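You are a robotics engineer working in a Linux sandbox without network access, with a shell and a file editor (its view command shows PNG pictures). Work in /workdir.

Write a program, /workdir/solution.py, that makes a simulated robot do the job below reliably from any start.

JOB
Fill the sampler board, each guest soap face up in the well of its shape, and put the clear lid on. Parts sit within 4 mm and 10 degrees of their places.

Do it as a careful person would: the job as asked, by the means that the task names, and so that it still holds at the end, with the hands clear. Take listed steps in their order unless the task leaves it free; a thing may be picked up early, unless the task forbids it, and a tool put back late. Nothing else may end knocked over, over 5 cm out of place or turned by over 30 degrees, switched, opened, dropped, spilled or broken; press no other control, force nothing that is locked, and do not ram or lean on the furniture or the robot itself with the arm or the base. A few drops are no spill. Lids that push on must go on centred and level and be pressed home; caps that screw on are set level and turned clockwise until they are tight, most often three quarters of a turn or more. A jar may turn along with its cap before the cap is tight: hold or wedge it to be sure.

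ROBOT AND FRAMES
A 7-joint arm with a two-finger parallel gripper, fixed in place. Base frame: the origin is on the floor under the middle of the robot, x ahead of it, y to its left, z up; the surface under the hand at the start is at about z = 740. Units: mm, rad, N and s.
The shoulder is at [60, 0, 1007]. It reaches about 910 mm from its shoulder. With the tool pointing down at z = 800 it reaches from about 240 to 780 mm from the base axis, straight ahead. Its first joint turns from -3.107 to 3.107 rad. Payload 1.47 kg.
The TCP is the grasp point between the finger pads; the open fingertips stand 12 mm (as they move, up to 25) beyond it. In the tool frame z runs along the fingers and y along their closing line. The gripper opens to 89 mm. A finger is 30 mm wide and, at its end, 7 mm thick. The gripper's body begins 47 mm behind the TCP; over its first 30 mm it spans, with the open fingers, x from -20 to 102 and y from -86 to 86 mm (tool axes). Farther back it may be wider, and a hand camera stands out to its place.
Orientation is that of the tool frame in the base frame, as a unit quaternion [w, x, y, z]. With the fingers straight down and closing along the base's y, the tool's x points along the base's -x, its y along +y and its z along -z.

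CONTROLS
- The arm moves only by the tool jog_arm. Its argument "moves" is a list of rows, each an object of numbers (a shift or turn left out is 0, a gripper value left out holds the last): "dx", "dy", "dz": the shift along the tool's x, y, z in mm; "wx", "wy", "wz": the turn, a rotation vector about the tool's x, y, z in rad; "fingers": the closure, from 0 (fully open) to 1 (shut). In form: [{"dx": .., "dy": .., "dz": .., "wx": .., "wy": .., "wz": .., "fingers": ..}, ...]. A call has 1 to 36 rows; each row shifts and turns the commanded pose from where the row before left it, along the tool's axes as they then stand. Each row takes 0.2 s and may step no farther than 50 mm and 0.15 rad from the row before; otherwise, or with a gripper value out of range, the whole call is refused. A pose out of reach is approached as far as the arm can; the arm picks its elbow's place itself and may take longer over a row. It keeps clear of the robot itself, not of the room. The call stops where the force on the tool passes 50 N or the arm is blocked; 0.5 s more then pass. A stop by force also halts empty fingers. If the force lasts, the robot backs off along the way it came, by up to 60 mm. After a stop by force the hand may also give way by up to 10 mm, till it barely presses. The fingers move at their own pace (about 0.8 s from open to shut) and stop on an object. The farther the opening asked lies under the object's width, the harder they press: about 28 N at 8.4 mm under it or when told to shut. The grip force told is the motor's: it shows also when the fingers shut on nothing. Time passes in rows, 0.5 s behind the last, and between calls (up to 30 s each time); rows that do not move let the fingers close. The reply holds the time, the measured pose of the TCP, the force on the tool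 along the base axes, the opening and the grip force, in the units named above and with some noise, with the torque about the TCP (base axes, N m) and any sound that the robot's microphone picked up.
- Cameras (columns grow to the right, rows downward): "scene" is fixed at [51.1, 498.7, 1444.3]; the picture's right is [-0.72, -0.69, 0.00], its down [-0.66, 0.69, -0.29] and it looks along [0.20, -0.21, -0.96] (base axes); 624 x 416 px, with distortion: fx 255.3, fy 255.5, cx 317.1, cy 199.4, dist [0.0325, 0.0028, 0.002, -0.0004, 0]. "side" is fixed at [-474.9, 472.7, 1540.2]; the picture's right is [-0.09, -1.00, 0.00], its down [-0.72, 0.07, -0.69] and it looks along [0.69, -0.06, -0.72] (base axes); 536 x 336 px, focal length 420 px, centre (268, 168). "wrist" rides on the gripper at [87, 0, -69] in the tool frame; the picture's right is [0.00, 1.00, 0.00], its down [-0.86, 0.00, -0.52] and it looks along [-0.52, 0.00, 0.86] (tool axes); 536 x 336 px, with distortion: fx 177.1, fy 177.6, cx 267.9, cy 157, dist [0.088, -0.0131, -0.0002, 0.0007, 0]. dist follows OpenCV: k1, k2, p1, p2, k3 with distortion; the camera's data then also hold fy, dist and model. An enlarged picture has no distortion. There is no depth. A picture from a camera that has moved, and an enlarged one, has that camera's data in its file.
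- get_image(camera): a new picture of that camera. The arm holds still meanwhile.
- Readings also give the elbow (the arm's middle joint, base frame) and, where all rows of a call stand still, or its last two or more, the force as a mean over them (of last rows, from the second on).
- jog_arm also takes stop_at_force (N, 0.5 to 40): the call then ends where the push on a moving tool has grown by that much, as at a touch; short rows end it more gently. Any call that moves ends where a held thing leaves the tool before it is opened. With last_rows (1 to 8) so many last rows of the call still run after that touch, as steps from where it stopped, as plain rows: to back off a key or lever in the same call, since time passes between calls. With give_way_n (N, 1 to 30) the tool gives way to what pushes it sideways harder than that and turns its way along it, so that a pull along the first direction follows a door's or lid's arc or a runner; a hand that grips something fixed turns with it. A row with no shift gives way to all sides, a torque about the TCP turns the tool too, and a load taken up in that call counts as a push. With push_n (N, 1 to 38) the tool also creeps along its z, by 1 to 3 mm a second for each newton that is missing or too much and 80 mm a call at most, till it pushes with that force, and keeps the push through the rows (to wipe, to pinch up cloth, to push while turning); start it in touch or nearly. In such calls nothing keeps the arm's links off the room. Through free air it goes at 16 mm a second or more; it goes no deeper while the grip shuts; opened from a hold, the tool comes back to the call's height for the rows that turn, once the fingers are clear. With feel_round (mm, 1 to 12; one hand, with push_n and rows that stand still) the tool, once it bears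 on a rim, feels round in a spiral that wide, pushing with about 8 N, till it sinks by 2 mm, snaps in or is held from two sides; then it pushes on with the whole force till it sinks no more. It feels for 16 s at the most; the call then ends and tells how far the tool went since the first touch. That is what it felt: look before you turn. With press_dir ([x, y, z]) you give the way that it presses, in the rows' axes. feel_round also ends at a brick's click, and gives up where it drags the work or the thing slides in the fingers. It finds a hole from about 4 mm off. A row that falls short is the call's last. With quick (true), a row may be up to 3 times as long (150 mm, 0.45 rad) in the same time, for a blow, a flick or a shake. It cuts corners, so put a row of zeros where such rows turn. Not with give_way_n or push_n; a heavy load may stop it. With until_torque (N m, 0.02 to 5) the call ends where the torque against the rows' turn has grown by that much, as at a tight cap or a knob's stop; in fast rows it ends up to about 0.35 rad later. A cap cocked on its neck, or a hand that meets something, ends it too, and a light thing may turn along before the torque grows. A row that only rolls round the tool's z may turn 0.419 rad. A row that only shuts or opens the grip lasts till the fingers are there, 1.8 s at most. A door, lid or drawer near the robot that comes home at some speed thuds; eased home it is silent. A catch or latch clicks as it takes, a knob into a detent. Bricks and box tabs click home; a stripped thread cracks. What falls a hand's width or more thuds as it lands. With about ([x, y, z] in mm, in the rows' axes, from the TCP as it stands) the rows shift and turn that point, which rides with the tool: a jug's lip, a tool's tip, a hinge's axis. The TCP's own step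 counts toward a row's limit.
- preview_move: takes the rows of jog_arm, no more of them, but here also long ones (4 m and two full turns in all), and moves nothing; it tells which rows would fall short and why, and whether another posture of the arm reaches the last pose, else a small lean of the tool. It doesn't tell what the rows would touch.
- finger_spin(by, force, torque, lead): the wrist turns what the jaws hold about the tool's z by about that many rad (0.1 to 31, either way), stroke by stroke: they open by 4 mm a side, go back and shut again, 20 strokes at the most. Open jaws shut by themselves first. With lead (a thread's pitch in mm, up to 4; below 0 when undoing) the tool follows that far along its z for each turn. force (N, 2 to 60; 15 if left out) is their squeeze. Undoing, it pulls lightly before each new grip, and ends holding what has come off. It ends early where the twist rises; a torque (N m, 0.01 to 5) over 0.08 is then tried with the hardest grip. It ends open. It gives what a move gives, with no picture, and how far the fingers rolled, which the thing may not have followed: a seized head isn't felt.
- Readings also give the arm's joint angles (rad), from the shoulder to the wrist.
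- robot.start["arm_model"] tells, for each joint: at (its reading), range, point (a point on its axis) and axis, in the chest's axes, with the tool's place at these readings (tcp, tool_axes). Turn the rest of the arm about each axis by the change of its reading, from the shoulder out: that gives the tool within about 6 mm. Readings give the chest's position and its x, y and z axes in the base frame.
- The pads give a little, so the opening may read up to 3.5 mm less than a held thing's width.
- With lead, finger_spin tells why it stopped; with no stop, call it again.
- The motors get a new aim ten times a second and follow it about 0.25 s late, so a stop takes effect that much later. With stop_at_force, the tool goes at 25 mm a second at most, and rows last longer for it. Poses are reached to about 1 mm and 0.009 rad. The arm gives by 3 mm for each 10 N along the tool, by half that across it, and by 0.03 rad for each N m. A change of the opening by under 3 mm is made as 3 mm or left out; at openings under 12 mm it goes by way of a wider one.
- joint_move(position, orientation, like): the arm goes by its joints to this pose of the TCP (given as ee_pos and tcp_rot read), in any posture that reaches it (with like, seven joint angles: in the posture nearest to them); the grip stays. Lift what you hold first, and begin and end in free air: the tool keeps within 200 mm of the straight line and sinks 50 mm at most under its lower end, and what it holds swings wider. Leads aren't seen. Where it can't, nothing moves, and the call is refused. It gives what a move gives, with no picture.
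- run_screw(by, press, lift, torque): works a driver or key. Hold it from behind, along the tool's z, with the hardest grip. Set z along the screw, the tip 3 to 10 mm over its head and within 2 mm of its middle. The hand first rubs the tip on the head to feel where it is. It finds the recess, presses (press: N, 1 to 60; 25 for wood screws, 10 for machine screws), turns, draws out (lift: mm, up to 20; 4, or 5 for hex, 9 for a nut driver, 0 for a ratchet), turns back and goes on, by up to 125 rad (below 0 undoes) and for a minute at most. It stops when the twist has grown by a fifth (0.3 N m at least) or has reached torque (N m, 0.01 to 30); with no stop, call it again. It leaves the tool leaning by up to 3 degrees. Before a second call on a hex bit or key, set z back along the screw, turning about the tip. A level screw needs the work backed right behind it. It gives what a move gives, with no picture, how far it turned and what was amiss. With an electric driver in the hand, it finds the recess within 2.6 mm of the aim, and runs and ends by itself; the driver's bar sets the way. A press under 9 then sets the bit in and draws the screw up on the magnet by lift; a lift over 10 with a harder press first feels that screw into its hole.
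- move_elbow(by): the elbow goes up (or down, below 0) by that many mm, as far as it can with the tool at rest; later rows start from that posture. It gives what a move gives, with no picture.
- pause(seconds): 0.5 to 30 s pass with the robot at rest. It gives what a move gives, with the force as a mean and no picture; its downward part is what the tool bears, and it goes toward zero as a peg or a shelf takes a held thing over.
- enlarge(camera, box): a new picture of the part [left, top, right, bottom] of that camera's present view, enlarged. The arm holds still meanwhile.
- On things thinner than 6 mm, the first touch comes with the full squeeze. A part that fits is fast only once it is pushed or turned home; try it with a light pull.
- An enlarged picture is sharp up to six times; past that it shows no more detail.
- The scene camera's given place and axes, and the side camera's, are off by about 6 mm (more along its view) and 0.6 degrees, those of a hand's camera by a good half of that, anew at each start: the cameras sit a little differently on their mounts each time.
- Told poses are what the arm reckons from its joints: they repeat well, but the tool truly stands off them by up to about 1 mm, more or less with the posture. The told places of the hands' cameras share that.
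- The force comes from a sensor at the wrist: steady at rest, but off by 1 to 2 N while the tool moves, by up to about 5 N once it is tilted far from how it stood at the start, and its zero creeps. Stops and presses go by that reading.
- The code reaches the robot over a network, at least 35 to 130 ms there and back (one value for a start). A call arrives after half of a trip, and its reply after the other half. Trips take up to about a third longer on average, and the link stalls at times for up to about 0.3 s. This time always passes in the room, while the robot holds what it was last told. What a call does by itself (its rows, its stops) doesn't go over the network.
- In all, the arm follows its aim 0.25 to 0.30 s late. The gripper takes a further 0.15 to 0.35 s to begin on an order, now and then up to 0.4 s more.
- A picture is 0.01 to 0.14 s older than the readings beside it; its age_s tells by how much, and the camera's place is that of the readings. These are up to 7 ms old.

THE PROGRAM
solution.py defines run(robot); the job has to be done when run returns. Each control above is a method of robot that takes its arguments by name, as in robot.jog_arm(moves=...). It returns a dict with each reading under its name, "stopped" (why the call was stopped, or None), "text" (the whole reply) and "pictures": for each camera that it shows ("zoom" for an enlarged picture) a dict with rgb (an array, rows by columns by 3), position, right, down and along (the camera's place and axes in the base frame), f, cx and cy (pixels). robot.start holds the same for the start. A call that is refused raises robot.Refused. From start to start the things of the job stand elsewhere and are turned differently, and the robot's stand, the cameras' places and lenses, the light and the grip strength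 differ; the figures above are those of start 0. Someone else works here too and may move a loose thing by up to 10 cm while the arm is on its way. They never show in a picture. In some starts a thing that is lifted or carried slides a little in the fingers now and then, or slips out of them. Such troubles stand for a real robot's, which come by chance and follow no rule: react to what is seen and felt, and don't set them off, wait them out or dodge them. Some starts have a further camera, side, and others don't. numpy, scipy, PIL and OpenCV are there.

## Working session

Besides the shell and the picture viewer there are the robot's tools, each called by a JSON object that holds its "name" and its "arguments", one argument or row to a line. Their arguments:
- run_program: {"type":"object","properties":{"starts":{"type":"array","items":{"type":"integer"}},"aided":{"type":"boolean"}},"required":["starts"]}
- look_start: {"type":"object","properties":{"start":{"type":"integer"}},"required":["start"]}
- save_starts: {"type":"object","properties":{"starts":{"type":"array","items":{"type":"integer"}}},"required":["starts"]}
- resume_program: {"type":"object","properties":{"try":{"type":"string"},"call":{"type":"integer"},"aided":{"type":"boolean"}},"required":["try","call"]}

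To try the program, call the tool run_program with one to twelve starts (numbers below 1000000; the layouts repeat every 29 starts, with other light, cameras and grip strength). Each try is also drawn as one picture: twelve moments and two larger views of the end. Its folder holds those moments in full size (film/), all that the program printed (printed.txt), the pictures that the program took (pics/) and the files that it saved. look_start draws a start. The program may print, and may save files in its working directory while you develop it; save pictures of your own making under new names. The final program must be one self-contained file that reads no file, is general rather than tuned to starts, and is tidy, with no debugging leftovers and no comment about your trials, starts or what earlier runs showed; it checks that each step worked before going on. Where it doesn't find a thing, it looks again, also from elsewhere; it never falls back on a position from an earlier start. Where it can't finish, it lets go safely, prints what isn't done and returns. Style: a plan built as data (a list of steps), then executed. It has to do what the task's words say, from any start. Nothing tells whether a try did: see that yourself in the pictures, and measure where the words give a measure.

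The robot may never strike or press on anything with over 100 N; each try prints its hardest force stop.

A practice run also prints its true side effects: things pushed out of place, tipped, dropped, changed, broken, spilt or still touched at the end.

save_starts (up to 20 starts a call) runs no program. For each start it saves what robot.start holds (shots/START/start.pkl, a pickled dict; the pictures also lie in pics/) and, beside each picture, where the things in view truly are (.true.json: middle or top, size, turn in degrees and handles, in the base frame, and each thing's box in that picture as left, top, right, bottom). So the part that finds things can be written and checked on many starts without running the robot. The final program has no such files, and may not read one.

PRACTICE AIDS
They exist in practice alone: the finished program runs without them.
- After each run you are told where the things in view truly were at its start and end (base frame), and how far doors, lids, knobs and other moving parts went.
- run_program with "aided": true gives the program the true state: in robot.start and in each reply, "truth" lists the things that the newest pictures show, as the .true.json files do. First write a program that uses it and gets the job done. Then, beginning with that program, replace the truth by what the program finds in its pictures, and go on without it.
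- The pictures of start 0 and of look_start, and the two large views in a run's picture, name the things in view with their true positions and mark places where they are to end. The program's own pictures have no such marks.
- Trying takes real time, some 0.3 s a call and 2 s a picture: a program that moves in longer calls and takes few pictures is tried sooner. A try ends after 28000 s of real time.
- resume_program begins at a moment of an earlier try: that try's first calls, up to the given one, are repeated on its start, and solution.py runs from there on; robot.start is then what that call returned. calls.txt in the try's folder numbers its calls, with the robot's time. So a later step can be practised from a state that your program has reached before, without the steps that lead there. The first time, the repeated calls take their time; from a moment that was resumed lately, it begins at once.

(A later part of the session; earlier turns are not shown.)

View /workdir/runs/010_start7/film.png

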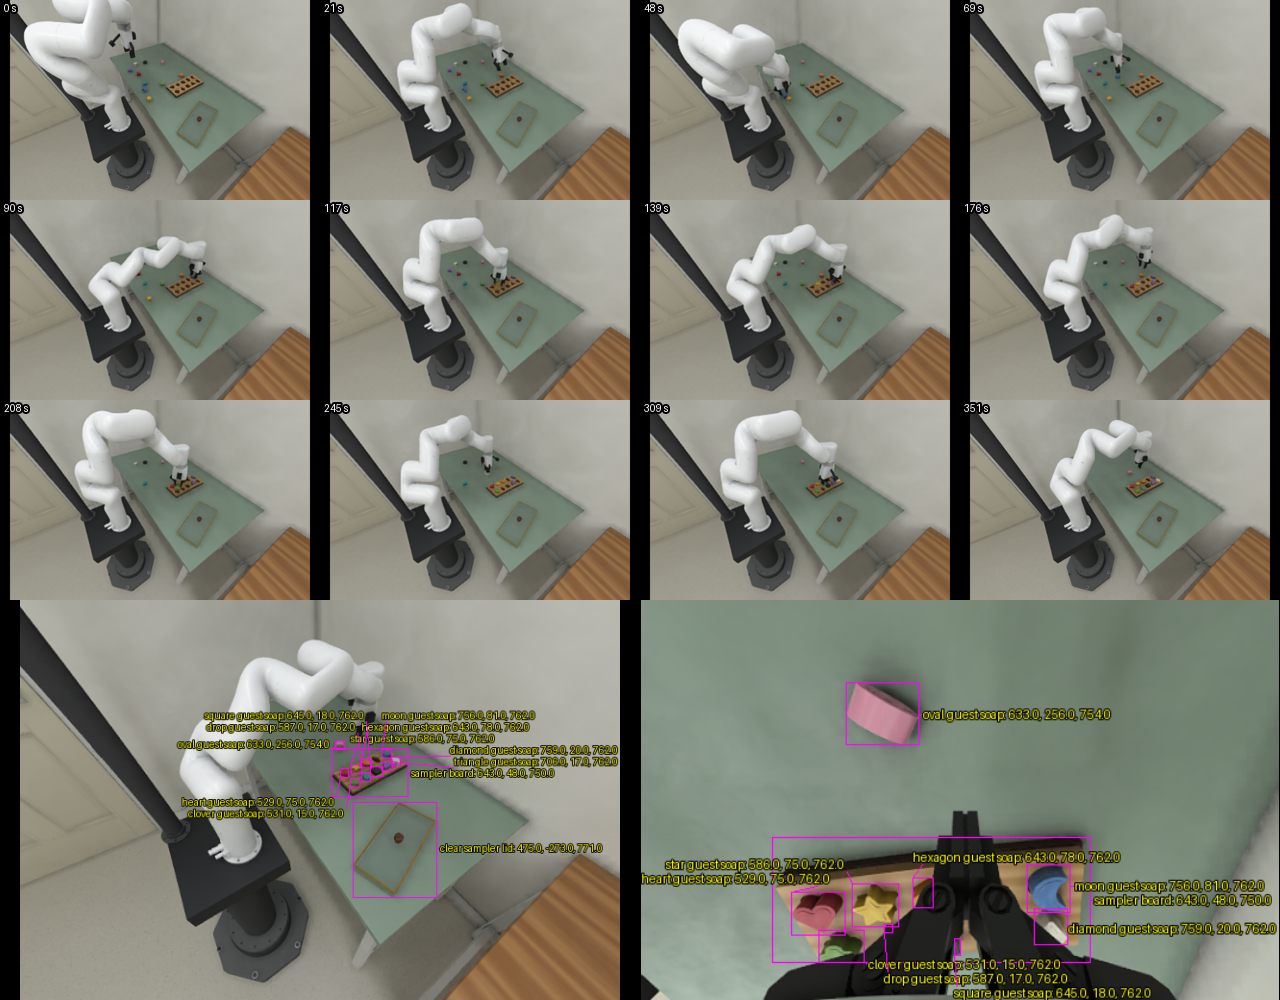

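```bash
cd /workdir/runs && for s in 4 5 7 8; do echo == $s; grep -B9 -A8 "slipped out" 010_start$s/printed.txt | cut -c1-175 | head -20; done; ls 010_start7 010_start7/film
```

```text
== 4
   [159] short [ 0.34 -0.11  1.41  0.99 -0.47  1.93]
   [163] fit is_seated      q 1.00 n 111 [ 0.45 -0.94  0.06  2.71 -0.37 -0.44]
done: seat the diamond soap
   [166] fit_standing_soap square q 0.94 n 185 face 1.00 [-0.45 -2.   -0.12]
   [168] fit measure        q 1.00 n 184 [-0.46 -0.18 -0.2  -0.1   0.22 -0.42]
   [171] fit measure        q 1.00 n 113 [-0.01 -0.07 -0.   -0.    0.01 -0.88]
   [171] pick_soap ('square', array([ 507.48, -122.53,  740.22]), 'lean 0.00 width 34.0 opening 34.0 roll -0.03', array([-0.32, -0.15,  0.73,  2.97, -1.14,  1.17]))
   [172] stop: stopped in row 12: the held thing left the tool; the commanded pose is now the measured on [-0.4, 0.5, 0.1] 0.0
   [172] short [ 0.12 -0.52  0.15  1.02  3.54 -1.61]
seat the square soap: the square slipped out of the fingers
   [176] fit_standing_soap square q 0.42 n 185 face 1.00 [-0.97  4.44  0.15]
   [183] fit_standing_soap square q 0.01 n 184 face 0.00 [10.28 -7.8  -0.  ]
   [186] fit_standing_soap square q 0.00 n 184 face 0.00 [-14.39  -7.19   0.  ]
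   [189] fit_standing_soap square q 0.35 n 185 face 1.00 [-3.77 -0.02  0.16]
   [192] fit_standing_soap square q 0.25 n 185 face 0.26 [14.43 16.07  0.01]
   [200] fit_standing_soap square q 0.01 n 158 face 0.00 [-3.98 16.31 -0.  ]
   [203] fit_standing_soap square q 0.01 n 158 face 0.00 [13.82 14.   -0.  ]
   [206] fit_standing_soap square q 0.52 n 185 face 1.00 [ 4.84 11.38  0.19]
== 5
   [110] misfit 0.60 [ 0.39  0.3  14.84  3.1   2.81  5.27]
   [114] fit is_seated      q 0.99 n 114 [ 0.23  0.32 -0.46  0.85  0.   -4.65]
done: seat the hexagon soap
   [117] fit_standing_soap clover q 0.98 n 196 face 1.00 [ 0.31 -0.23 -0.08]
   [119] fit measure        q 0.99 n 187 [-0.29  0.    0.04  0.11 -0.04  1.89]
   [122] fit measure        q 0.98 n 157 [ 0.45  0.06 -0.11  0.11 -0.08  1.04]
   [122] pick_soap ('clover', array([233.94, 575.5 , 740.17]), 'lean 0.00 width 34.4 opening 34.3 roll 0.29', array([-0.39,  0.03, -0.37, -1.64,  1.31, -4.52]))
   [123] stop: stopped in row 4: the held thing left the tool; the commanded pose is now the measured one [-0.8, -0.1, 0.1] 0.0
   [123] short [ -76.23   22.92    0.34    5.96   -1.33 -108.3 ]
seat the clover soap: the clover slipped out of the fingers
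   [127] fit_standing_soap clover q 0.17 n 187 face 0.00 [ 14.43 -14.27   0.01]
   [130] fit_standing_soap clover q 0.95 n 191 face 1.00 [ 0.02 -0.11 -0.02]
   [132] fit measure        q 0.97 n 187 [-0.17  0.04  0.06  0.   -0.07  0.08]
   [135] fit measure        q 0.95 n 155 [ 0.31 -0.27 -0.32  0.21 -0.06  1.39]
   [135] pick_soap ('clover', array([239.69, 579.14, 740.23]), 'lean 0.00 width 34.4 opening 34.3 roll 0.14', array([-0.28,  0.02, -0.04,  1.12,  3.52, -4.11]))
   [137] fit_held_soap q 0.92 n 163 [-0.08  0.03  0.05 -0.47  2.06  2.09]
   [138] fit see_board      q 0.99 n 241 [ 0.33  0.07  0.14  0.01 -0.21  1.48]
   [138] misfit 0.74 [ 0.46  0.33 59.69  3.69 -5.93 -8.41]
== 7
   [139] short [-0.05  0.02  1.45 -0.66 -3.88 -3.1 ]
   [143] fit is_seated      q 1.00 n  95 [ 0.68 -0.27  0.06  0.13  0.42 -1.05]
done: seat the clover soap
   [146] fit_standing_soap diamond q 0.99 n 173 face 1.00 [0.1  1.7  0.09]
   [148] fit measure        q 0.96 n 173 [ 0.24 -0.17  0.1  -0.05  0.11  1.04]
   [151] fit measure        q 0.87 n 151 [-0.34  0.11 -0.12  0.02  0.03 19.66]
   [151] pick_soap ('diamond', array([422.13, 561.  , 741.42]), 'lean 0.00 width 28.9 opening 28.9 roll -0.20', array([  0.51,   0.31,  -0.28,  -1.18,  -0.26, -18.75]))
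   [152] stop: stopped in row 13: the held thing left the tool; the commanded pose is now the measured on [0.3, -0.2, 0.0] 0.0
   [152] short [-111.78  180.05   -0.24   -0.39    5.09  534.03]
seat the diamond soap: the diamond slipped out of the fingers
   [156] fit_standing_soap diamond q 0.01 n 197 face 0.00 [-14.18  15.88  -0.  ]
   [159] fit_standing_soap diamond q 0.99 n 197 face 1.00 [ 1.03  1.39 -0.14]
   [161] fit measure        q 0.94 n 173 [ 0.08 -0.28  0.09  0.01  0.23  4.36]
   [164] fit measure        q 0.87 n 151 [-0.1  -0.21 -0.12  0.01  0.17 23.4 ]
   [164] pick_soap ('diamond', array([604.59, 266.01, 741.19]), 'lean 0.00 width 28.9 opening 28.9 roll -0.43', array([  1.3 ,   0.32,  -0.09,   1.58,   1.28, -23.81]))
   [166] fit_held_soap q 0.81 n 149 [ -0.41   0.04   0.17   1.22 -13.92   4.09]
   [167] fit see_board      q 0.99 n 347 [-0.24 -0.02 -0.11  0.19 -0.12 -0.02]
   [167] misfit 0.48 [-0.41  0.02 58.5  15.94  2.02 -2.52]
--
   [210] fit is_seated      q 1.00 n  96 [-0.46  0.23  0.41  3.41 -1.25 10.18]
== 8
   [189] fit_held_soap q 0.93 n 163 [ -0.23   0.06   0.1   -1.14 -14.69  -7.26]
   [191] stop: stopped in row 12: the force on the tool changed by as much as was asked; the commanded po [-0.5, -0.1, 0.5] 28.4
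   [191] short [-0.11  0.15  5.16 -2.84  2.82 -0.72]
   [197] fit_standing_soap oval q 1.00 n 159 face 1.00 [ 0.2   0.94 -0.19]
   [199] fit measure        q 0.94 n 164 [-0.41 -0.14 -0.07 -0.03  0.12  1.26]
   [202] fit measure        q 0.86 n 169 [-0.05 -0.06 -0.23  0.05  0.2  -2.67]
   [202] pick_soap ('oval', array([461.89, 496.68, 740.66]), 'lean 0.00 width 28.0 opening 28.1 roll -0.23', array([ 1.08,  0.06,  0.07, -1.97, -4.42,  5.3 ]))
   [203] stop: stopped in row 10: the held thing left the tool; the commanded pose is now the measured on [-1.0, 0.4, -0.2] 0.0
   [203] short [ -33.45  274.17   -0.05    4.63   -1.85 1170.66]
seat the oval soap: the oval slipped out of the fingers
   [207] fit_standing_soap oval q 0.18 n 181 face 0.00 [-8.55  4.25 -0.  ]
   [210] fit_standing_soap oval q 1.00 n 160 face 1.00 [ 0.62 -0.32 -0.16]
   [212] fit measure        q 0.92 n 164 [-0.28 -0.36  0.    0.06  0.16 -3.89]
   [215] fit measure        q 0.88 n 166 [-0.32 -0.14 -0.02  0.08  0.1  -4.58]
   [215] pick_soap ('oval', array([490.67, 270.99, 740.69]), 'lean 0.00 width 28.0 opening 28.1 roll -0.62', array([ 0.6 ,  0.06,  0.68, -2.22, -0.73,  7.14]))
   [217] fit_held_soap q 0.87 n 163 [ -0.33  -0.01   0.17   4.   -17.96   1.49]
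   [218] fit see_board      q 1.00 n 199 [-0.25  0.17  0.13 -0.06  0.14 -0.23]
   [218] misfit 0.76 [-0.69  0.09 59.03 20.79 -3.61 -2.77]
010_start7:
calls.txt
film
film.png
log.pkl
pics
printed.txt
solution.py

010_start7/film:
00_0s.png
01_21s.png
02_48s.png
03_69s.png
04_90s.png
05_117s.png
06_139s.png
07_176s.png
08_208s.png
09_245s.png
10_309s.png
11_351s.png
```

```bash
cd /workdir && cat build.sh && wc -l src/* && cat src/1_parts.py
```

```text
#!/bin/sh
cd /workdir
if [ "$1" = clean ]; then cat src/[1-8]_*.py > solution.py; else cat src/[1-9]_*.py > solution.py; fi
python3 -c "import ast;ast.parse(open('solution.py').read())" && wc -l solution.py
  255 src/1_parts.py
  481 src/2_vision.py
  148 src/3_arm.py
  111 src/4_plan.py
  136 src/5_scene.py
  374 src/6_job.py
   68 src/9_dev.py
 1573 total
"""Fill the sampler board with its ten guest soaps and put the clear lid on.

Things are found by their tint and then measured by fitting their drawings to the edges in the
hand camera's pictures. Poses are 4 x 4 matrices in the base frame; units are mm, rad and N.
"""
from collections import Counter, namedtuple
from contextlib import suppress
from functools import lru_cache

import cv2
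import numpy as np
from scipy import ndimage, optimize
from scipy.spatial.transform import Rotation


# ---------------------------------------------------------------- poses and polygons

def pose(position=(0, 0, 0), turn=(0, 0, 0)):
    """The pose at a position, turned by a rotation vector."""
    matrix = np.eye(4)
    matrix[:3, :3] = Rotation.from_rotvec(turn).as_matrix()
    matrix[:3, 3] = position
    return matrix


def level(position, yaw):
    return pose(position, (0, 0, yaw))


def raised(frame, by):
    return pose((0, 0, by)) @ frame


def inverse(frame):
    return np.linalg.inv(frame)


def apply(frame, points):
    return np.asarray(points) @ frame[:3, :3].T + frame[:3, 3]


def yaw_of(frame):
    return np.arctan2(frame[1, 0] - frame[0, 1], frame[0, 0] + frame[1, 1])


def tilt_of(frame):
    return np.arccos(np.clip(frame[2, 2], -1, 1))


def difference(frame, other):
    """Shift and rotation vector, in base axes, that lead from other to frame."""
    turn = Rotation.from_matrix(frame[:3, :3] @ other[:3, :3].T).as_rotvec()
    return np.r_[frame[:3, 3] - other[:3, 3], turn]


def nudged(frame, by):
    """The frame shifted and turned about its own origin, in base axes."""
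    result = pose(frame[:3, 3] + by[:3], by[3:])
    result[:3, :3] = result[:3, :3] @ frame[:3, :3]
    return result


def wrap(angle):
    return (angle + np.pi) % (2 * np.pi) - np.pi


def first(entry):
    return entry[0]


def norm(vectors):
    return np.linalg.norm(vectors, axis=-1)


def unit(vectors):
    return vectors / np.maximum(norm(vectors), 1e-9)[..., None]


def turned(points, angle):
    c, s = np.cos(angle), np.sin(angle)
    return np.asarray(points) @ np.array([[c, s], [-s, c]])


def at_height(points, z):
    return np.column_stack([points, np.broadcast_to(z, len(points))])


def rectangle(length, width):
    return np.array([[1, -1], [1, 1], [-1, 1], [-1, -1]]) * [length / 2, width / 2]


def symmetric(half, order):
    """The counter-clockwise polygon of which half a sector is given, clockwise from +y."""
    half = np.array(half, float).reshape(-1, 2)
    sector = np.vstack([half[::-1], half * [-1, 1]])
    points = np.vstack([turned(sector, 2 * np.pi * k / order) for k in range(order)])
    return points[norm(points - np.roll(points, 1, 0)) > 0.2]


def along_edges(polygon, spacing):
    """Evenly spaced points on a counter-clockwise polygon, and its outward normals there."""
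    sides = np.roll(polygon, -1, 0) - polygon
    ends = np.cumsum(norm(sides))
    stations = np.arange(spacing / 2, ends[-1], spacing)
    side = np.searchsorted(ends, stations)
    ways = unit(sides)[side]
    points = polygon[side] + sides[side] - ways * (ends[side] - stations)[:, None]
    return points, ways[:, ::-1] * [1, -1]


def inset(polygon, by, spacing):
    """Points and outward normals on the line that runs that far inside a polygon."""
    points, normals = along_edges(polygon, spacing)
    points = points - by * normals
    depths = [cv2.pointPolygonTest(np.float32(polygon), tuple(point), True) for point in points]
    keep = np.array(depths) > by - 0.1
    return points[keep], normals[keep]


def circle(radius):
    return symmetric([radius * np.sin(np.pi / 24), radius * np.cos(np.pi / 24)], 24)


def hull(points):
    return cv2.convexHull(np.float32(points))[:, 0].astype(float)


def outside(polygon, points):
    """How far points lie outside a convex counter-clockwise polygon (below 0 inside)."""
    normals = unit(np.roll(polygon, -1, 0) - polygon)[:, ::-1] * [1, -1]
    return (np.asarray(points) @ normals.T - (normals * polygon).sum(1)).max(-1)


# ---------------------------------------------------------------- drawings of the things

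TABLE_Z = 740.0
SOAP_HEIGHT = 24.0
PANEL_INSET, PANEL_Z = 4.0, 24.3           # the low wall of the raised panel on a soap's face
WELL_FLOOR, BOARD_TOP = 10.0, 21.0         # the lid rests at the height of the wells' floors
SINK = BOARD_TOP - WELL_FLOOR
SLAB = rectangle(298, 128)                 # the light plate with the wells
CASE = rectangle(306, 136)                 # the board's dark base, and the lid
LID_FRAME = (29.0, 33.0)                   # lower and upper height of the lid's gold frame
KNOB_WIDTH, KNOB_TOP = 28.0, 61.0
WOOD_TINT = (0.32, -0.24)


class Soap:
    """One soap and its well; a soap's origin lies in its underside.

    order is that of its symmetry, well the place (x, y, degrees) on the board, and tint the
    colour as log(R/G), log(B/G), less the same of the table. grips are the closing lines in
    degrees that hold it, each with a cost. shade is -1 for black and 1 for white, and bevels
    are the radii of the lower and the upper edge.
    """

    def __init__(self, name, order, well, tint, grips, outline, rim, shade=0, bevels=(0.7, 1.5)):
        self.name, self.order, self.tint = name, order, np.array(tint)
        self.shade, self.bevels = shade, bevels
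        self.outline = symmetric(outline, order)
        self.hull = hull(self.outline)
        self.panel = inset(self.outline, PANEL_INSET, 1.0)
        self.seat = level((well[0], well[1], WELL_FLOOR), np.radians(well[2]))
        self.rim = turned(symmetric(rim, order), np.radians(well[2])) + well[:2]
        self.turns = [level((0, 0, 0), 2 * np.pi * k / order) for k in range(order)]
        self.grips = {(mirror * degrees + 360 * k // order) % 180: cost
                      for degrees, cost in grips.items() for k in range(order) for mirror in (1, -1)}

    def corners(self, frame, low=0.0):
        return apply(frame, np.vstack([at_height(self.hull, z) for z in (low, SOAP_HEIGHT)]))

    def hides(self, frame):
        """The corners of each piece that can't be seen through."""
        return [self.corners(frame)]


class Lid:
    """The clear lid; its origin lies in the middle of its lower rim."""

    name, hull = "lid", CASE
    seat = level((0, 0, WELL_FLOOR), 0)
    turns = [np.eye(4), level((0, 0, 0), np.pi)]

    def corners(self, frame, low=0.0):
        return apply(frame, np.vstack([at_height(CASE, z) for z in (low, LID_FRAME[1])]))

    def hides(self, frame):
        """The corners of each piece that can't be seen through."""
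        knob = np.vstack([at_height(circle(KNOB_WIDTH / 2), z) for z in (LID_FRAME[1], KNOB_TOP)])
        bars = [np.vstack([at_height(ring[[k - 1, k]], z) for z in LID_FRAME
                           for ring in (CASE, rectangle(296, 126))]) for k in range(4)]
        return [apply(frame, piece) for piece in (knob, *bars)]


LID = Lid()
SOAPS = {soap.name: soap for soap in [
    Soap("moon", 1, (114, 30, -90), (-0.20, 0.40), {0: 0, 12: 0.5, 24: 2, 90: 5},
         [0, 4.9, 5.7, 5.8, 10.4, 8.2, 15.8, 13.3, 17.3, 14.3, 18.8, 14.4, 20.0, 13.5,
          21.1, 11.1, 22.0, 4.8, 21.4, -0.7, 19.2, -5.9, 15.7, -10.4, 10.7, -14.3,
          5.4, -16.4, 0, -17.1],
         [0, 6.1, 5.6, 7.0, 10.3, 9.3, 16.5, 15.7, 19.3, 15.6, 21.1, 13.9, 22.4, 10.5,
          23.1, 5.3, 22.3, -1.2, 20.0, -6.7, 16.3, -11.4, 11.3, -15.3, 5.9, -17.4, 0, -18.2]),
    Soap("star", 5, (-57, 30, 0), (0.26, -0.72), {90: 0},
         [0, 21.1, 1.4, 20.8, 2.2, 20.1, 6.9, 10.8, 7.4, 10.2], [2.5, 22.2, 8.1, 11.2]),
    Soap("triangle", 3, (57, -30, 0), (0.30, 0.54), {90: 0},
         [1.3, 23.2, 2.5, 22.4, 3.2, 21.5], [1.6, 24.5, 3.9, 22.5]),
    Soap("heart", 1, (-114, 30, 0), (1.02, 0.24), {90: 0, 40: 0, 0: 2},
         [0, 13.1, 1.8, 15.4, 5.2, 17.6, 9.3, 18.4, 13.4, 17.6, 16.9, 15.2, 19.2, 11.7,
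          20.0, 7.6, 19.3, 3.4, 16.9, -0.1, 1.7, -18.1, 0, -18.9],
         [0, 14.9, 1.3, 16.4, 4.9, 18.8, 9.4, 19.5, 13.6, 18.7, 17.7, 16.0, 20.3, 12.1,
          21.2, 7.6, 20.4, 3.1, 18.0, -0.5, 2.3, -19.1, 0, -20.2], bevels=(0, 0)),
    Soap("hexagon", 6, (0, 30, 0), (0.54, -0.55), {0: 0}, [1.1, 20.4], [1.3, 21.6]),
    Soap("clover", 4, (-114, -30, 0), (-0.16, -0.50), {45: 0, 0: 5},
         [0, 20.6, 5.0, 19.3, 8.7, 15.6, 10.1, 11.1], [0, 21.8, 5.7, 20.3, 9.7, 16.3, 11.2, 11.2]),
    Soap("diamond", 2, (114, -30, 0), (0.12, 0.04), {32: 0, 0: 5, 90: 8},
         [0, 24.8, 1.4, 24.5, 2.3, 23.6, 16.3, 1.1], [2.4, 25.9, 17.5, 1.4], shade=1),
    Soap("square", 4, (0, -30, 0), (0.10, 0.13), {0: 0, 45: 8},
         [14.0, 17.0, 16.1, 16.1], [14.2, 18.2, 17.0, 17.0], shade=-1),
    Soap("drop", 1, (-57, -30, 0), (-0.55, 0.08), {0: 0, 26: 0.3, 90: 6},
         [0, 22.6, 1.2, 22.2, 2.2, 20.9, 13.4, -1.5, 14.5, -7.1, 13.4, -12.6, 10.2, -17.3,
          5.5, -20.4, 0, -21.4],
         [0, 24.3, 2.1, 23.4, 14.5, -1.1, 15.7, -7.0, 14.5, -13.0, 11.1, -18.0, 6.0, -21.4,
          0, -22.6]),
    Soap("oval", 2, (57, 30, 0), (0.46, 0.22), {0: 0, 25: 5, 55: 8, 90: 6},
         [2.3, 22.5, 6.4, 20.4, 10.0, 16.2, 12.6, 10.4, 14.0, 3.8],
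         [2.5, 23.7, 7.1, 21.2, 11.0, 16.8, 13.7, 10.7, 15.1, 3.8]),
]}


# ---------------------------------------------------------------- drawing of the robot

SHOULDER = np.array([60.0, 0.0, 1007.0])
ARM_LENGTH, WRIST_OFFSET, HAND_LENGTH = 648.9, 76.0, 246.7
MAX_OPENING = 89.0
FINGER_HALF_WIDTH = 15.0
CAMERA_MOUNT = np.array([[0, -0.85594, -0.51707, 86.8], [1, 0, 0, 0],
                         [0, -0.51707, 0.85594, -69.7], [0, 0, 0, 1]])


def fingertip(opening):
    """How far the fingertips stand beyond the TCP."""
    return np.interp(opening, [0, 18, 36, 53, 71, 89], [24.5, 25.4, 24.7, 22.6, 18.5, 12.3])


def hand_boxes(opening):
    """Boxes (lower and upper corner, tool frame) that enclose the fingers and the body."""
    y, z, x = opening / 2, fingertip(opening), FINGER_HALF_WIDTH
    finger = np.array([[(-x, y, z - 50), (x, y + 7, z)],
                       [(-x + 2, y, z - 50), (x - 2, y + 12, z - 15)],
                       [(-x - 2, y + 2, -47), (x + 2, y + 22, z - 38)],
                       [(-x - 2, y + 2, -47), (x + 2, 70, z - 50)]])
    other = finger * [1, -1, 1]
    other[:, :, 1] = other[:, ::-1, 1]
    body = [[(-20, -86, -77), (36, 86, -47)], [(-70, -60, -170), (36, 60, -77)]]
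    return np.vstack([finger, other, body])
```

```bash
cd /workdir && cat src/2_vision.py
```

```text
# ---------------------------------------------------------------- pictures

class View:
    """A picture with its camera. A view from the hand also knows where the fingers are."""

    def __init__(self, picture, table_tint=None, correction=np.eye(4), opening=None):
        self.rgb = np.float32(picture["rgb"])
        self.size = np.array(self.rgb.shape[1::-1])
        axes = np.column_stack([picture["right"], picture["down"], picture["along"]])
        self.told = pose(picture["position"], Rotation.from_matrix(axes).as_rotvec())
        self.frame = self.told @ correction
        self.eye = self.frame[:3, 3]
        self.focal = np.array([picture["f"], picture.get("fy", picture["f"])])
        self.centre = np.array([picture["cx"], picture["cy"]]) - 0.5
        self.dist = np.array(picture.get("dist", np.zeros(5)), float)
        self.opening = opening
        self.tool = self.told @ inverse(CAMERA_MOUNT)
        logs = np.log(cv2.GaussianBlur(self.rgb, (0, 0), 0.8) + 6)
        tint = logs[..., [0, 2]] - logs[..., [1]]
        self.light = logs.mean(2)
        self.table_tint = greenest_tint(tint) if table_tint is None else table_tint
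        self.tint = tint - np.float32(self.table_tint)
        self.table = norm(self.tint) < 0.05
        ground = self.table | (norm(self.tint - WOOD_TINT) < 0.08)
        self.light -= np.median(self.light[ground] if ground.any() else self.light)

    def project(self, points):
        """Pixels of points; those behind the camera land far outside the picture."""
        local = (np.asarray(points) - self.eye) @ self.frame[:3, :3]
        x, y = np.moveaxis(local[..., :2] / np.maximum(local[..., 2:], 1.0), -1, 0)
        k1, k2, p1, p2, k3 = self.dist
        r2 = np.minimum(x * x + y * y, 4.0)
        gain = 1 + r2 * (k1 + r2 * (k2 + r2 * k3))
        x, y, xn, yn = x * gain, y * gain, np.clip(x, -2, 2), np.clip(y, -2, 2)
        x = x + 2 * p1 * xn * yn + p2 * (r2 + 2 * xn * xn)
        y = y + 2 * p2 * xn * yn + p1 * (r2 + 2 * yn * yn)
        return np.clip(np.stack([x, y], -1) * self.focal + self.centre, -9000, 9000)

    def on_plane(self, pixels, z):
        """Where the rays of pixels meet a level plane; those that miss it land far away."""
        flat = (np.asarray(pixels, float).reshape(-1, 1, 2) - self.centre) / self.focal
        flat = cv2.undistortPoints(flat, np.eye(3), self.dist)[:, 0]
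        rays = at_height(flat, 1.0) @ self.frame[:3, :3].T
        return self.eye + rays * ((z - self.eye[2]) / np.minimum(rays[:, 2], -0.05))[:, None]

    def scale(self, point):
        """Pixels to the millimetre at a point."""
        return self.focal[0] / max((point - self.eye) @ self.frame[:3, 2], 20.0)

    def sample(self, image, pixels, border=cv2.BORDER_REPLICATE):
        return cv2.remap(image, np.float32(pixels), None, cv2.INTER_LINEAR, borderMode=border)

    def mask(self, polygons):
        image = np.zeros(self.light.shape, np.uint8)
        for polygon in polygons:
            cv2.fillPoly(image, [np.int32(np.round(polygon * 8))], 1, shift=3)
        return image

    def shows(self, points, also_behind=False):
        """Which points are in the picture and not hidden by (or seen against) the hand."""
        pixels = self.project(points)
        shown = ((pixels > 3) & (pixels < self.size - 4)).all(-1)
        if self.opening is None:
            return shown
        to_tool = inverse(self.tool)
        eye = apply(to_tool, self.eye)
        rays = apply(to_tool, points) - eye + 1e-9
        for low, high in hand_boxes(self.opening):
            first, second = (low - [2, 0, 2] - eye) / rays, (high + [2, 0, 2] - eye) / rays
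            enter, leave = np.minimum(first, second).max(-1), np.maximum(first, second).min(-1)
            shown &= ~((enter < leave) & (enter > 0) & (also_behind | (enter < 1)))
        return shown

    def likeness(self, tint, shade=0):
        """For each pixel, from 0 to 1, how well it matches a tint (and a shade)."""
        tint = np.asarray(tint)
        strength, way = norm(tint), unit(tint)
        along = self.tint @ way / strength
        across = self.tint @ [-way[1], way[0]] / (0.05 + 0.1 * strength)
        match = np.clip((along - 0.3) / 0.4, 0, 1) * np.exp(-(across / 1.3) ** 4)
        match *= np.clip((1.45 + 0.06 / strength - along) / 0.3, 0, 1)
        if shade:
            match *= np.clip(0.5 + shade * (self.light + 0.42 + 0.2 * shade) / 0.2, 0, 1)
        return np.float32(match)

    def table_outline(self):
        """The convex outline, in pixels, of the larger patches of table."""
        clean = cv2.morphologyEx(np.uint8(self.table), cv2.MORPH_OPEN, np.ones((5, 5)))
        _, labels, stats, _ = cv2.connectedComponentsWithStats(clean)
        areas = np.r_[0, stats[1:, cv2.CC_STAT_AREA]]
        rows, columns = np.nonzero(areas[labels] > 0.1 * areas.max())
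        return hull(np.column_stack([columns, rows])) if len(rows) else None


def greenest_tint(tint):
    """The table's tint: the greenest of those that cover much of a wide picture."""
    edges = np.linspace(-0.6, 0.6, 121)
    counts = np.histogram2d(*tint.reshape(-1, 2).T, bins=(edges, edges))[0]
    share = ndimage.gaussian_filter(counts, 1.2)
    peaks = np.argwhere((share == ndimage.maximum_filter(share, 7)) & (share > 0.04 * share.max()))
    peak = edges[min(peaks, key=max)] + 0.005
    return np.median(tint[norm(tint - peak) < 0.04], axis=0)


# ---------------------------------------------------------------- finding things roughly

def soap_sightings(view, soap):
    """Patches that may be this soap, best first, as (score, middle in the base frame)."""
    table = view.table_outline()
    if table is None:
        return []
    patches = np.uint8(view.likeness(soap.tint, soap.shade) > 0.5)
    patches = cv2.morphologyEx(patches, cv2.MORPH_OPEN, np.ones((3, 3)))
    count, labels, stats, middles = cv2.connectedComponentsWithStats(patches)
    ground = view.table | (view.likeness(WOOD_TINT) > 0.5)
    sightings = []
    for label in range(1, count):
        middle = view.on_plane(middles[label], TABLE_Z + SOAP_HEIGHT / 2)[0]
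        if outside(table, middles[label]) > 2 or radius_of(middle) > 950:
            continue
        expected = np.mean([
            cv2.contourArea(np.float32(hull(view.project(soap.corners(
                level((*middle[:2], TABLE_Z), yaw)))))) for yaw in (0, 1, 2)])
        size = stats[label, cv2.CC_STAT_AREA] / max(expected, 1.0)
        span = max(stats[label, 2:4]) / np.sqrt(max(expected, 1.0))
        if not 0.2 < size < 1.7 or span > 2.2 or not view.shows(middle, also_behind=True):
            continue
        distance = ndimage.distance_transform_edt(labels != label)
        free = ground[(distance > 2) & (distance < 3 + 0.25 * np.sqrt(expected))].mean()
        score = min(size / 0.7, 1.0, 1.2 / size) * (free if soap.shade else 0.6 + 0.4 * free)
        if score > 0.3:
            sightings.append((score, middle))
    return sorted(sightings, key=lambda sighting: -sighting[0])


def match_from_above(view, evidence, z, pattern, near, within):
    """The score and the level pose at which a pattern fits the evidence best, seen from above.

    pattern(points) weighs points of the thing's own plane; a score of 1 is a perfect match.
    """
    cell = 4.0
    table = view.table_outline()
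    if table is None:
        return 0.0, None
    steps = np.arange(-within - 180, within + 181, cell)
    grid = np.stack(np.meshgrid(steps, steps), -1).reshape(-1, 2)
    points = at_height(grid + near[:2], z)
    pixels = view.project(points)
    usable = view.shows(points, also_behind=True) & (outside(table, pixels) < 40)
    blurred = cv2.GaussianBlur(evidence, (0, 0), max(0.4 * cell * view.scale(near), 0.3))
    above = view.sample(blurred, pixels.reshape(len(steps), -1, 2))
    above *= usable.reshape(above.shape)
    own = np.arange(-180, 181, cell)
    own = np.stack(np.meshgrid(own, own), -1)
    weights = np.float32(pattern(own.reshape(-1, 2)).reshape(own.shape[:2]))
    weights = np.where(weights > 0, weights / weights[weights > 0].sum(),
                       weights / -weights[weights < 0].sum())
    best = (0.0, None)
    for degrees in np.arange(0, 180, 2.0):
        spin = cv2.getRotationMatrix2D(((len(own) - 1) / 2,) * 2, -degrees, 1)
        scores = cv2.matchTemplate(above, cv2.warpAffine(weights, spin, weights.shape), cv2.TM_CCORR)
        _, score, _, corner = cv2.minMaxLoc(scores)
        if score > best[0]:
            middle = near[:2] - within + np.array(corner) * cell
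            best = (score, level((*middle, TABLE_Z), np.radians(degrees)))
    return best


def find_board(view, near, within):
    """The score and rough pose, but for half a turn, of what looks most like the board."""
    def pattern(points):
        edge = outside(SLAB, points)
        to_well = np.min([norm(points - soap.seat[:2, 3]) for soap in SOAPS.values()], axis=0)
        return 1.0 * ((edge < 0) & (to_well > 22)) - ((edge > 0) & (edge < 20) | (to_well < 12))

    return match_from_above(
        view, view.likeness(WOOD_TINT), TABLE_Z + BOARD_TOP, pattern, near, within)


def find_lid(view, near, within, board):
    """The score and rough pose of what looks most like the lid, away from the board."""
    def pattern(points):
        off_frame = np.abs(outside(CASE, points) + 2.5)
        return 1.0 * (off_frame < 5) - ((off_frame > 9) & (off_frame < 19))

    gold = np.clip((view.tint[..., 0] - view.tint[..., 1] - 0.08) / 0.3, 0, 1)
    if board is not None:
        around = along_edges(rectangle(340, 170), 10)[0]
        gold *= 1 - view.mask([view.project(apply(board, at_height(around, WELL_FLOOR)))])
    return match_from_above(view, gold, TABLE_Z + LID_FRAME[1], pattern, near, within)


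# ---------------------------------------------------------------- measuring things by their edges

Fit = namedtuple("Fit", "frame quality count")
Target = namedtuple("Target", "view inside contour")   # inside: a map of the thing's colour, if any
Contour = namedtuple("Contour", "points across grooves")   # grooves: which are thin dark lines


def contour_of(points, across, keep, grooves=False):
    return Contour(points[keep], across[keep], np.broadcast_to(grooves, len(points))[keep])


def prism_edges(polygon, spacing, eye, heights, bevels=(0.0, 0.0)):
    """Where a prism's sides border its outline, seen from eye (all in the prism's frame).

    Gives the points, the outward normals of their planes of sight, and which are upper edges.
    """
    points, normals = along_edges(polygon, spacing)
    ways = at_height(normals[:, ::-1] * [-1, 1], 0.0)

    def sight_normals(edge):
        across = unit(np.cross(ways, edge - eye))
        return across * np.sign((across[:, :2] * normals).sum(1))[:, None]

    upper = sight_normals(at_height(points, np.mean(heights)))[:, 2] > 0
    bevel = np.where(upper, bevels[1], bevels[0])
    core = at_height(points - normals * bevel[:, None],
                     np.where(upper, heights[1] - bevel, heights[0] + bevel))
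    across = sight_normals(core)
    return core + across * bevel[:, None], across, upper


def upright_edges(polygon, spacing, eye, heights):
    """The points and normals on those upright corners of a prism that border its outline."""
    after = unit(np.roll(polygon, -1, 0) - polygon)[:, ::-1] * [1, -1]
    before = np.roll(after, 1, 0)
    sight = polygon - eye[:2]
    convex = before[:, 0] * after[:, 1] > before[:, 1] * after[:, 0]
    grazed = convex & ((sight * after).sum(1) * (sight * before).sum(1) < 0)
    across = unit(sight[grazed, ::-1] * [1, -1])
    across *= np.sign((across * (after + before)[grazed]).sum(1))[:, None]
    zs = np.arange(heights[0] + 2, heights[1] - 2, spacing)
    points = at_height(np.repeat(polygon[grazed], len(zs), 0), np.tile(zs, grazed.sum()))
    return points, at_height(np.repeat(across, len(zs), 0), 0.0)


def soap_mask(view, soap, frame):
    """The pixels that a soap covers."""
    low, high = (view.project(apply(frame, at_height(soap.outline, z)))
                 for z in (0.3, SOAP_HEIGHT - 0.6))
    sides = np.stack([low, np.roll(low, 1, 0), np.roll(high, 1, 0), high], 1)
    return view.mask([low, high, *sides])


def covered(view, mask, points):
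    return view.sample(mask, view.project(points)[None])[0] > 0


def soap_target(view, soap, upper_only=False):
    """A soap's outline and panel in a view; of a seated soap only the upper part counts."""
    def contour(frame):
        eye = apply(inverse(frame), view.eye)
        heights = (0.0, SOAP_HEIGHT)
        points, across, upper = prism_edges(soap.outline, 1.0, eye, heights, soap.bevels)
        if upper_only:
            points, across = points[upper], across[upper]
        else:
            more = upright_edges(soap.outline, 1.5, eye, heights)
            points, across = np.vstack([points, more[0]]), np.vstack([across, more[1]])
        beside = apply(frame, points + across * (0.6 + 1.5 / view.scale(frame[:3, 3])))
        keep = view.shows(apply(frame, points), also_behind=soap.shade < 0)
        keep &= ~covered(view, soap_mask(view, soap, frame), beside)
        wall, normals = at_height(soap.panel[0], PANEL_Z), at_height(soap.panel[1], 0.0)
        facing = (unit(eye - wall) * normals).sum(1) > 0.2
        facing &= view.shows(apply(frame, wall)) & (eye[2] > PANEL_Z + 20)
        wall_across = unit(np.cross(normals[:, [1, 0, 2]] * [-1, 1, 0], eye - wall))
        return contour_of(np.vstack([points, wall]), np.vstack([across, wall_across]),
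                          np.r_[keep, facing], np.arange(len(keep) + len(wall)) >= len(keep))

    return Target(view, None, contour)


def board_target(view, filled=(), in_front=()):
    """The slab's edges and the rims of the empty wells; in_front: points of things in the way."""
    def contour(frame):
        eye = apply(inverse(frame), view.eye)
        points, across, upper = prism_edges(SLAB, 3.0, eye, (BOARD_TOP, BOARD_TOP))
        parts = [(points[upper], across[upper])]
        hidden = list(in_front)
        for soap in SOAPS.values():
            if soap.name in filled:
                hidden.append(soap.corners(frame @ soap.seat, BOARD_TOP - WELL_FLOOR))
            else:
                points, across, _ = prism_edges(soap.rim, 2.0, eye, (BOARD_TOP, BOARD_TOP))
                parts.append((points, -across))
        points, across = (np.vstack(part) for part in zip(*parts))
        mask = view.mask([hull(view.project(corners)) for corners in hidden])
        placed = apply(frame, points)
        keep = view.shows(placed) & ~covered(view, cv2.dilate(mask, np.ones((9, 9))), placed)
        return contour_of(points, across, keep)

    wood = view.likeness(WOOD_TINT)
    usual = np.percentile(view.light[wood > 0.5], 60) if (wood > 0.5).any() else 0.0
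    return Target(view, np.float32(wood * np.clip((view.light - usual + 0.9) / 0.6, 0, 1)), contour)


def lid_target(view):
    """The outer edge of the lid's gold frame."""
    def contour(frame):
        points, across, _ = prism_edges(CASE, 2.0, apply(inverse(frame), view.eye), LID_FRAME)
        return contour_of(points, across, view.shows(apply(frame, points)))

    gold = np.clip((-view.tint[..., 1] - 0.2) / 0.25, 0, 1) * (view.tint[..., 0] > -0.05)
    return Target(view, np.float32(gold), contour)


def normals_in(view, frame, across):
    """The directions in the picture that lead outward from a contour."""
    return unit((across @ frame[:3, :3].T @ view.frame[:3, :3])[:, :2])


def edge_offsets(target, pixels, normals, grooves, reach):
    """How far outward of each pixel the thing's edge lies, and how clear it is (0 to 1)."""
    def slope(profile, width, order=1):
        return ndimage.gaussian_filter1d(profile, width, axis=1, order=order, mode="nearest")

    view = target.view
    offsets = np.arange(-reach - 4, reach + 4.1, 0.5)
    lines = pixels[:, None] + normals[:, None] * offsets[:, None]
    sideways = normals[:, None, ::-1] * [1, -1]
    colours = np.mean([view.sample(view.rgb, lines + k * sideways) for k in (-2, -1, 0, 1, 2)], 0)
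    change = norm(slope(colours ** 2.2, 1.2))
    if target.inside is None:
        valley = np.maximum(slope(colours.mean(2), 2.2, order=2), 0)
        clear = np.where(grooves[:, None], valley / 0.6, norm(slope(colours, 2.0)) / 3.0)
        change[grooves] = valley[grooves]
        clear = np.where(clear >= ndimage.maximum_filter1d(clear, 5), np.tanh(clear), 0)
    else:
        width = max(2.4, reach / 4)
        clear = -slope(view.sample(target.inside, lines), width) * width * 2.9
    best = (clear * np.exp(-(offsets / (1.5 * reach)) ** 2)).argmax(1)
    change *= np.exp(-((offsets - offsets[best, None]) / 2.5) ** 4)
    change = np.maximum(change - 0.5 * change.max(1, keepdims=True), 0) + 1e-9
    return change @ offsets / change.sum(1), np.clip(clear[np.arange(len(best)), best], 0, 1)


def fit(targets, guess, spread, reach, axes=np.eye(4)):
    """Fit a thing's pose to its edges, which are at first looked for up to reach mm away.

    spread says how far the pose may stray from the guess: three shifts along and three turns
    about the given axes. The quality is the share of the contour that has an edge on it.
    """
    axes = np.kron(np.eye(2), axes[:3, :3])
    stiffness = axes @ np.diag(1 / np.square(spread)) @ axes.T
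    frame, quality, count = guess, 0, 0
    for share in (1, 1, 0.7, 0.5, 0.35, 0.2, 0.1, 0, 0, 0):
        matrix, vector = stiffness.copy(), stiffness @ difference(guess, frame)
        hits = count = 0
        for target in targets:
            view = target.view
            points, across, grooves = target.contour(frame)
            if len(points) < 8:
                continue
            points, normals = apply(frame, points), normals_in(view, frame, across)
            scale = view.scale(points.mean(0))
            pixels, search = view.project(points), max(share * reach * scale, 3.0)
            offsets, clear = edge_offsets(target, pixels, normals, grooves, search)
            moves = np.stack([((view.project(points + shift) - pixels) * normals).sum(1) / 0.1
                              for shift in np.eye(3) * 0.1], 1)
            rows = np.hstack([moves, np.cross(points - frame[:3, 3], moves)])
            weights = np.clip((clear - 0.25) / 0.35, 0, 1) / (1 + (offsets / (0.3 * search)) ** 2)
            matrix += rows.T @ (rows * weights[:, None]) / 4
            vector += rows.T @ (offsets * weights) / 4
            hits += ((clear > 0.35) & (np.abs(offsets) < max(1.2, 0.3 * scale))).sum()
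            count += len(points)
        frame = nudged(frame, np.linalg.solve(matrix, vector))
        quality = hits / max(count, 40)
    return Fit(frame, quality, count)


def edge_maps(view, slack):
    """For eight directions, how clear an edge across it lies within slack pixels."""
    smooth = cv2.GaussianBlur(view.rgb, (0, 0), 1.2)
    down, right = np.gradient(smooth, axis=(0, 1))
    slopes = np.array([norm(np.cos(angle) * right + np.sin(angle) * down)
                       for angle in np.arange(8) * np.pi / 8], np.float32)
    clear = np.clip((slopes - 1.5 * np.roll(slopes, 4, 0) - 1.0) / 3.0, 0, 1)
    disc = cv2.getStructuringElement(cv2.MORPH_ELLIPSE, (2 * int(slack) + 1,) * 2)
    return np.array([cv2.GaussianBlur(cv2.dilate(part, disc), (0, 0), slack / 2) for part in clear])


def search(targets, guesses, shifts, slack, count=5):
    """The guesses, each at its best shift, that have most edges within slack mm of their contour."""
    maps = [edge_maps(target.view, max(slack * target.view.scale(guesses[0][:3, 3]), 1.0))
            for target in targets]
    results = []
    for frame in guesses:
        found, total = np.zeros(len(shifts)), 0
        for (view, _, contour), edges in zip(targets, maps):
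            points, across, _ = contour(frame)
            normals = normals_in(view, frame, across[::2])
            directions = np.round(np.arctan2(normals[:, 1], normals[:, 0]) / np.pi * 8).astype(int)
            pixels = view.project(apply(frame, points[::2]) + shifts[:, None])
            pixels = np.clip(np.round(pixels), 0, view.size - 1).astype(int)
            found += edges[directions % 8, pixels[..., 1], pixels[..., 0]].sum(1)
            total += len(normals)
        results.append((found.max() / max(total, 20), pose(shifts[found.argmax()]) @ frame))
    return [frame for _, frame in sorted(results, key=first, reverse=True)[:count]]


def grid(*steps):
    return np.stack(np.meshgrid(*steps), -1).reshape(-1, len(steps))


def face_likeness(view, soap, frame):
    """How much of the place of a soap's face has its colour."""
    face = apply(frame, at_height(np.vstack([soap.panel[0], soap.panel[0] / 2]), SOAP_HEIGHT))
    face = face[view.shows(face)]
    colour = view.likeness(soap.tint, soap.shade)
    return view.sample(colour, view.project(face)[None]).mean() if len(face) else 0.0


ON_TABLE = (20, 20, 0.3, 0.001, 0.001, 0.5)
IN_WELL = (0.7, 0.7, 0.4, 0.005, 0.005, 0.03)
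IN_HAND = (2, 0.5, 2, 0.01, 0.05, 0.03)       # along and about the tool's axes
FREE = (20, 20, 20, 0.1, 0.1, 0.5)


def fit_standing_soap(view, soap, near, within):
    """The pose of a soap that stands level, within so many mm of a point under its middle."""
    targets = [soap_target(view, soap)]
    steps = np.arange(-within, within + 0.1, 1.5)
    guesses = [level(near, yaw) for yaw in np.arange(0, 2 * np.pi / soap.order, np.pi / 30)]
    guesses = search(targets, guesses, grid(steps, steps, [0]), 1.0)
    return best_fit(fit(targets, guess, ON_TABLE, 2) for guess in guesses)


def fit_held_soap(view, soap, guess):
    """The pose of a soap between the fingers, where it may have slid along the pads."""
    targets, axes = [soap_target(view, soap)], view.tool[:3, :3]
    found = fit(targets, guess, IN_HAND, 1, view.tool)
    if found.quality > 0.85:
        return found
    middle = pose(apply(guess, (0, 0, SOAP_HEIGHT / 2)))
    guesses = [middle @ pose(turn=axes @ (0, tilt, yaw)) @ inverse(middle) @ guess
               for tilt in np.arange(-0.6, 0.61, 0.06) for yaw in (-0.1, 0, 0.1)]
    shifts = grid(np.arange(-12, 12.1, 1.2), [0], np.arange(-6, 12.1, 1.2)) @ axes.T
    slid = best_fit(fit(targets, guess, IN_HAND, 1.5, view.tool)
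                    for guess in search(targets, guesses, shifts, 0.8, 8))
    return slid if slid.quality > found.quality + 0.08 else found


def fit_held_lid(views, guess):
    """The pose of the lid, held by its knob, where it may have slid or swung."""
    targets, tool = [lid_target(view) for view in views], views[0].tool
    found = fit(targets, guess, IN_HAND, 3, tool)
    if found.quality > 0.85:
        return found
    knob = pose(apply(guess, (0, 0, KNOB_TOP - 8)))
    swings = [knob @ pose(turn=tool[:3, :3] @ (0, tilt, yaw)) @ inverse(knob)
              for tilt in (-0.3, -0.15, 0, 0.15, 0.3) for yaw in (-0.15, 0, 0.15)]
    loose = (6, 0.7, 6, 0.02, 0.2, 0.2)
    return best_fit([found] + [fit(targets, swing @ guess, loose, 12, tool) for swing in swings])


def best_fit(fits):
    return max(fits, key=lambda result: result.quality)


def solve_mount(views, boards):
    """The hand camera's true place on its mount, from the board as fitted in several views.

    Gives the correction of the camera's pose, the board's pose and the largest disagreement.
    """
    corners = at_height(SLAB, BOARD_TOP)
    seen = [apply(inverse(view.frame) @ board, corners) for view, board in zip(views, boards)]

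    def misses(x):
        mount, board = pose(x[:3], x[3:6]), level(x[6:9], x[9])
        return np.array([apply(view.told @ mount, points) - apply(board, corners)
                         for view, points in zip(views, seen)])

    def costs(x):
        return np.r_[misses(x).ravel() / 0.6, x[:3] / 4, x[3:6] / 0.01, (x[8] - TABLE_Z) / 1.5]

    guess = np.r_[np.zeros(6), boards[-1][:3, 3], yaw_of(boards[-1])]
    x = optimize.least_squares(costs, guess, x_scale="jac").x
    return pose(x[:3], x[3:6]), level(x[6:9], x[9]), norm(misses(x)).max()
```

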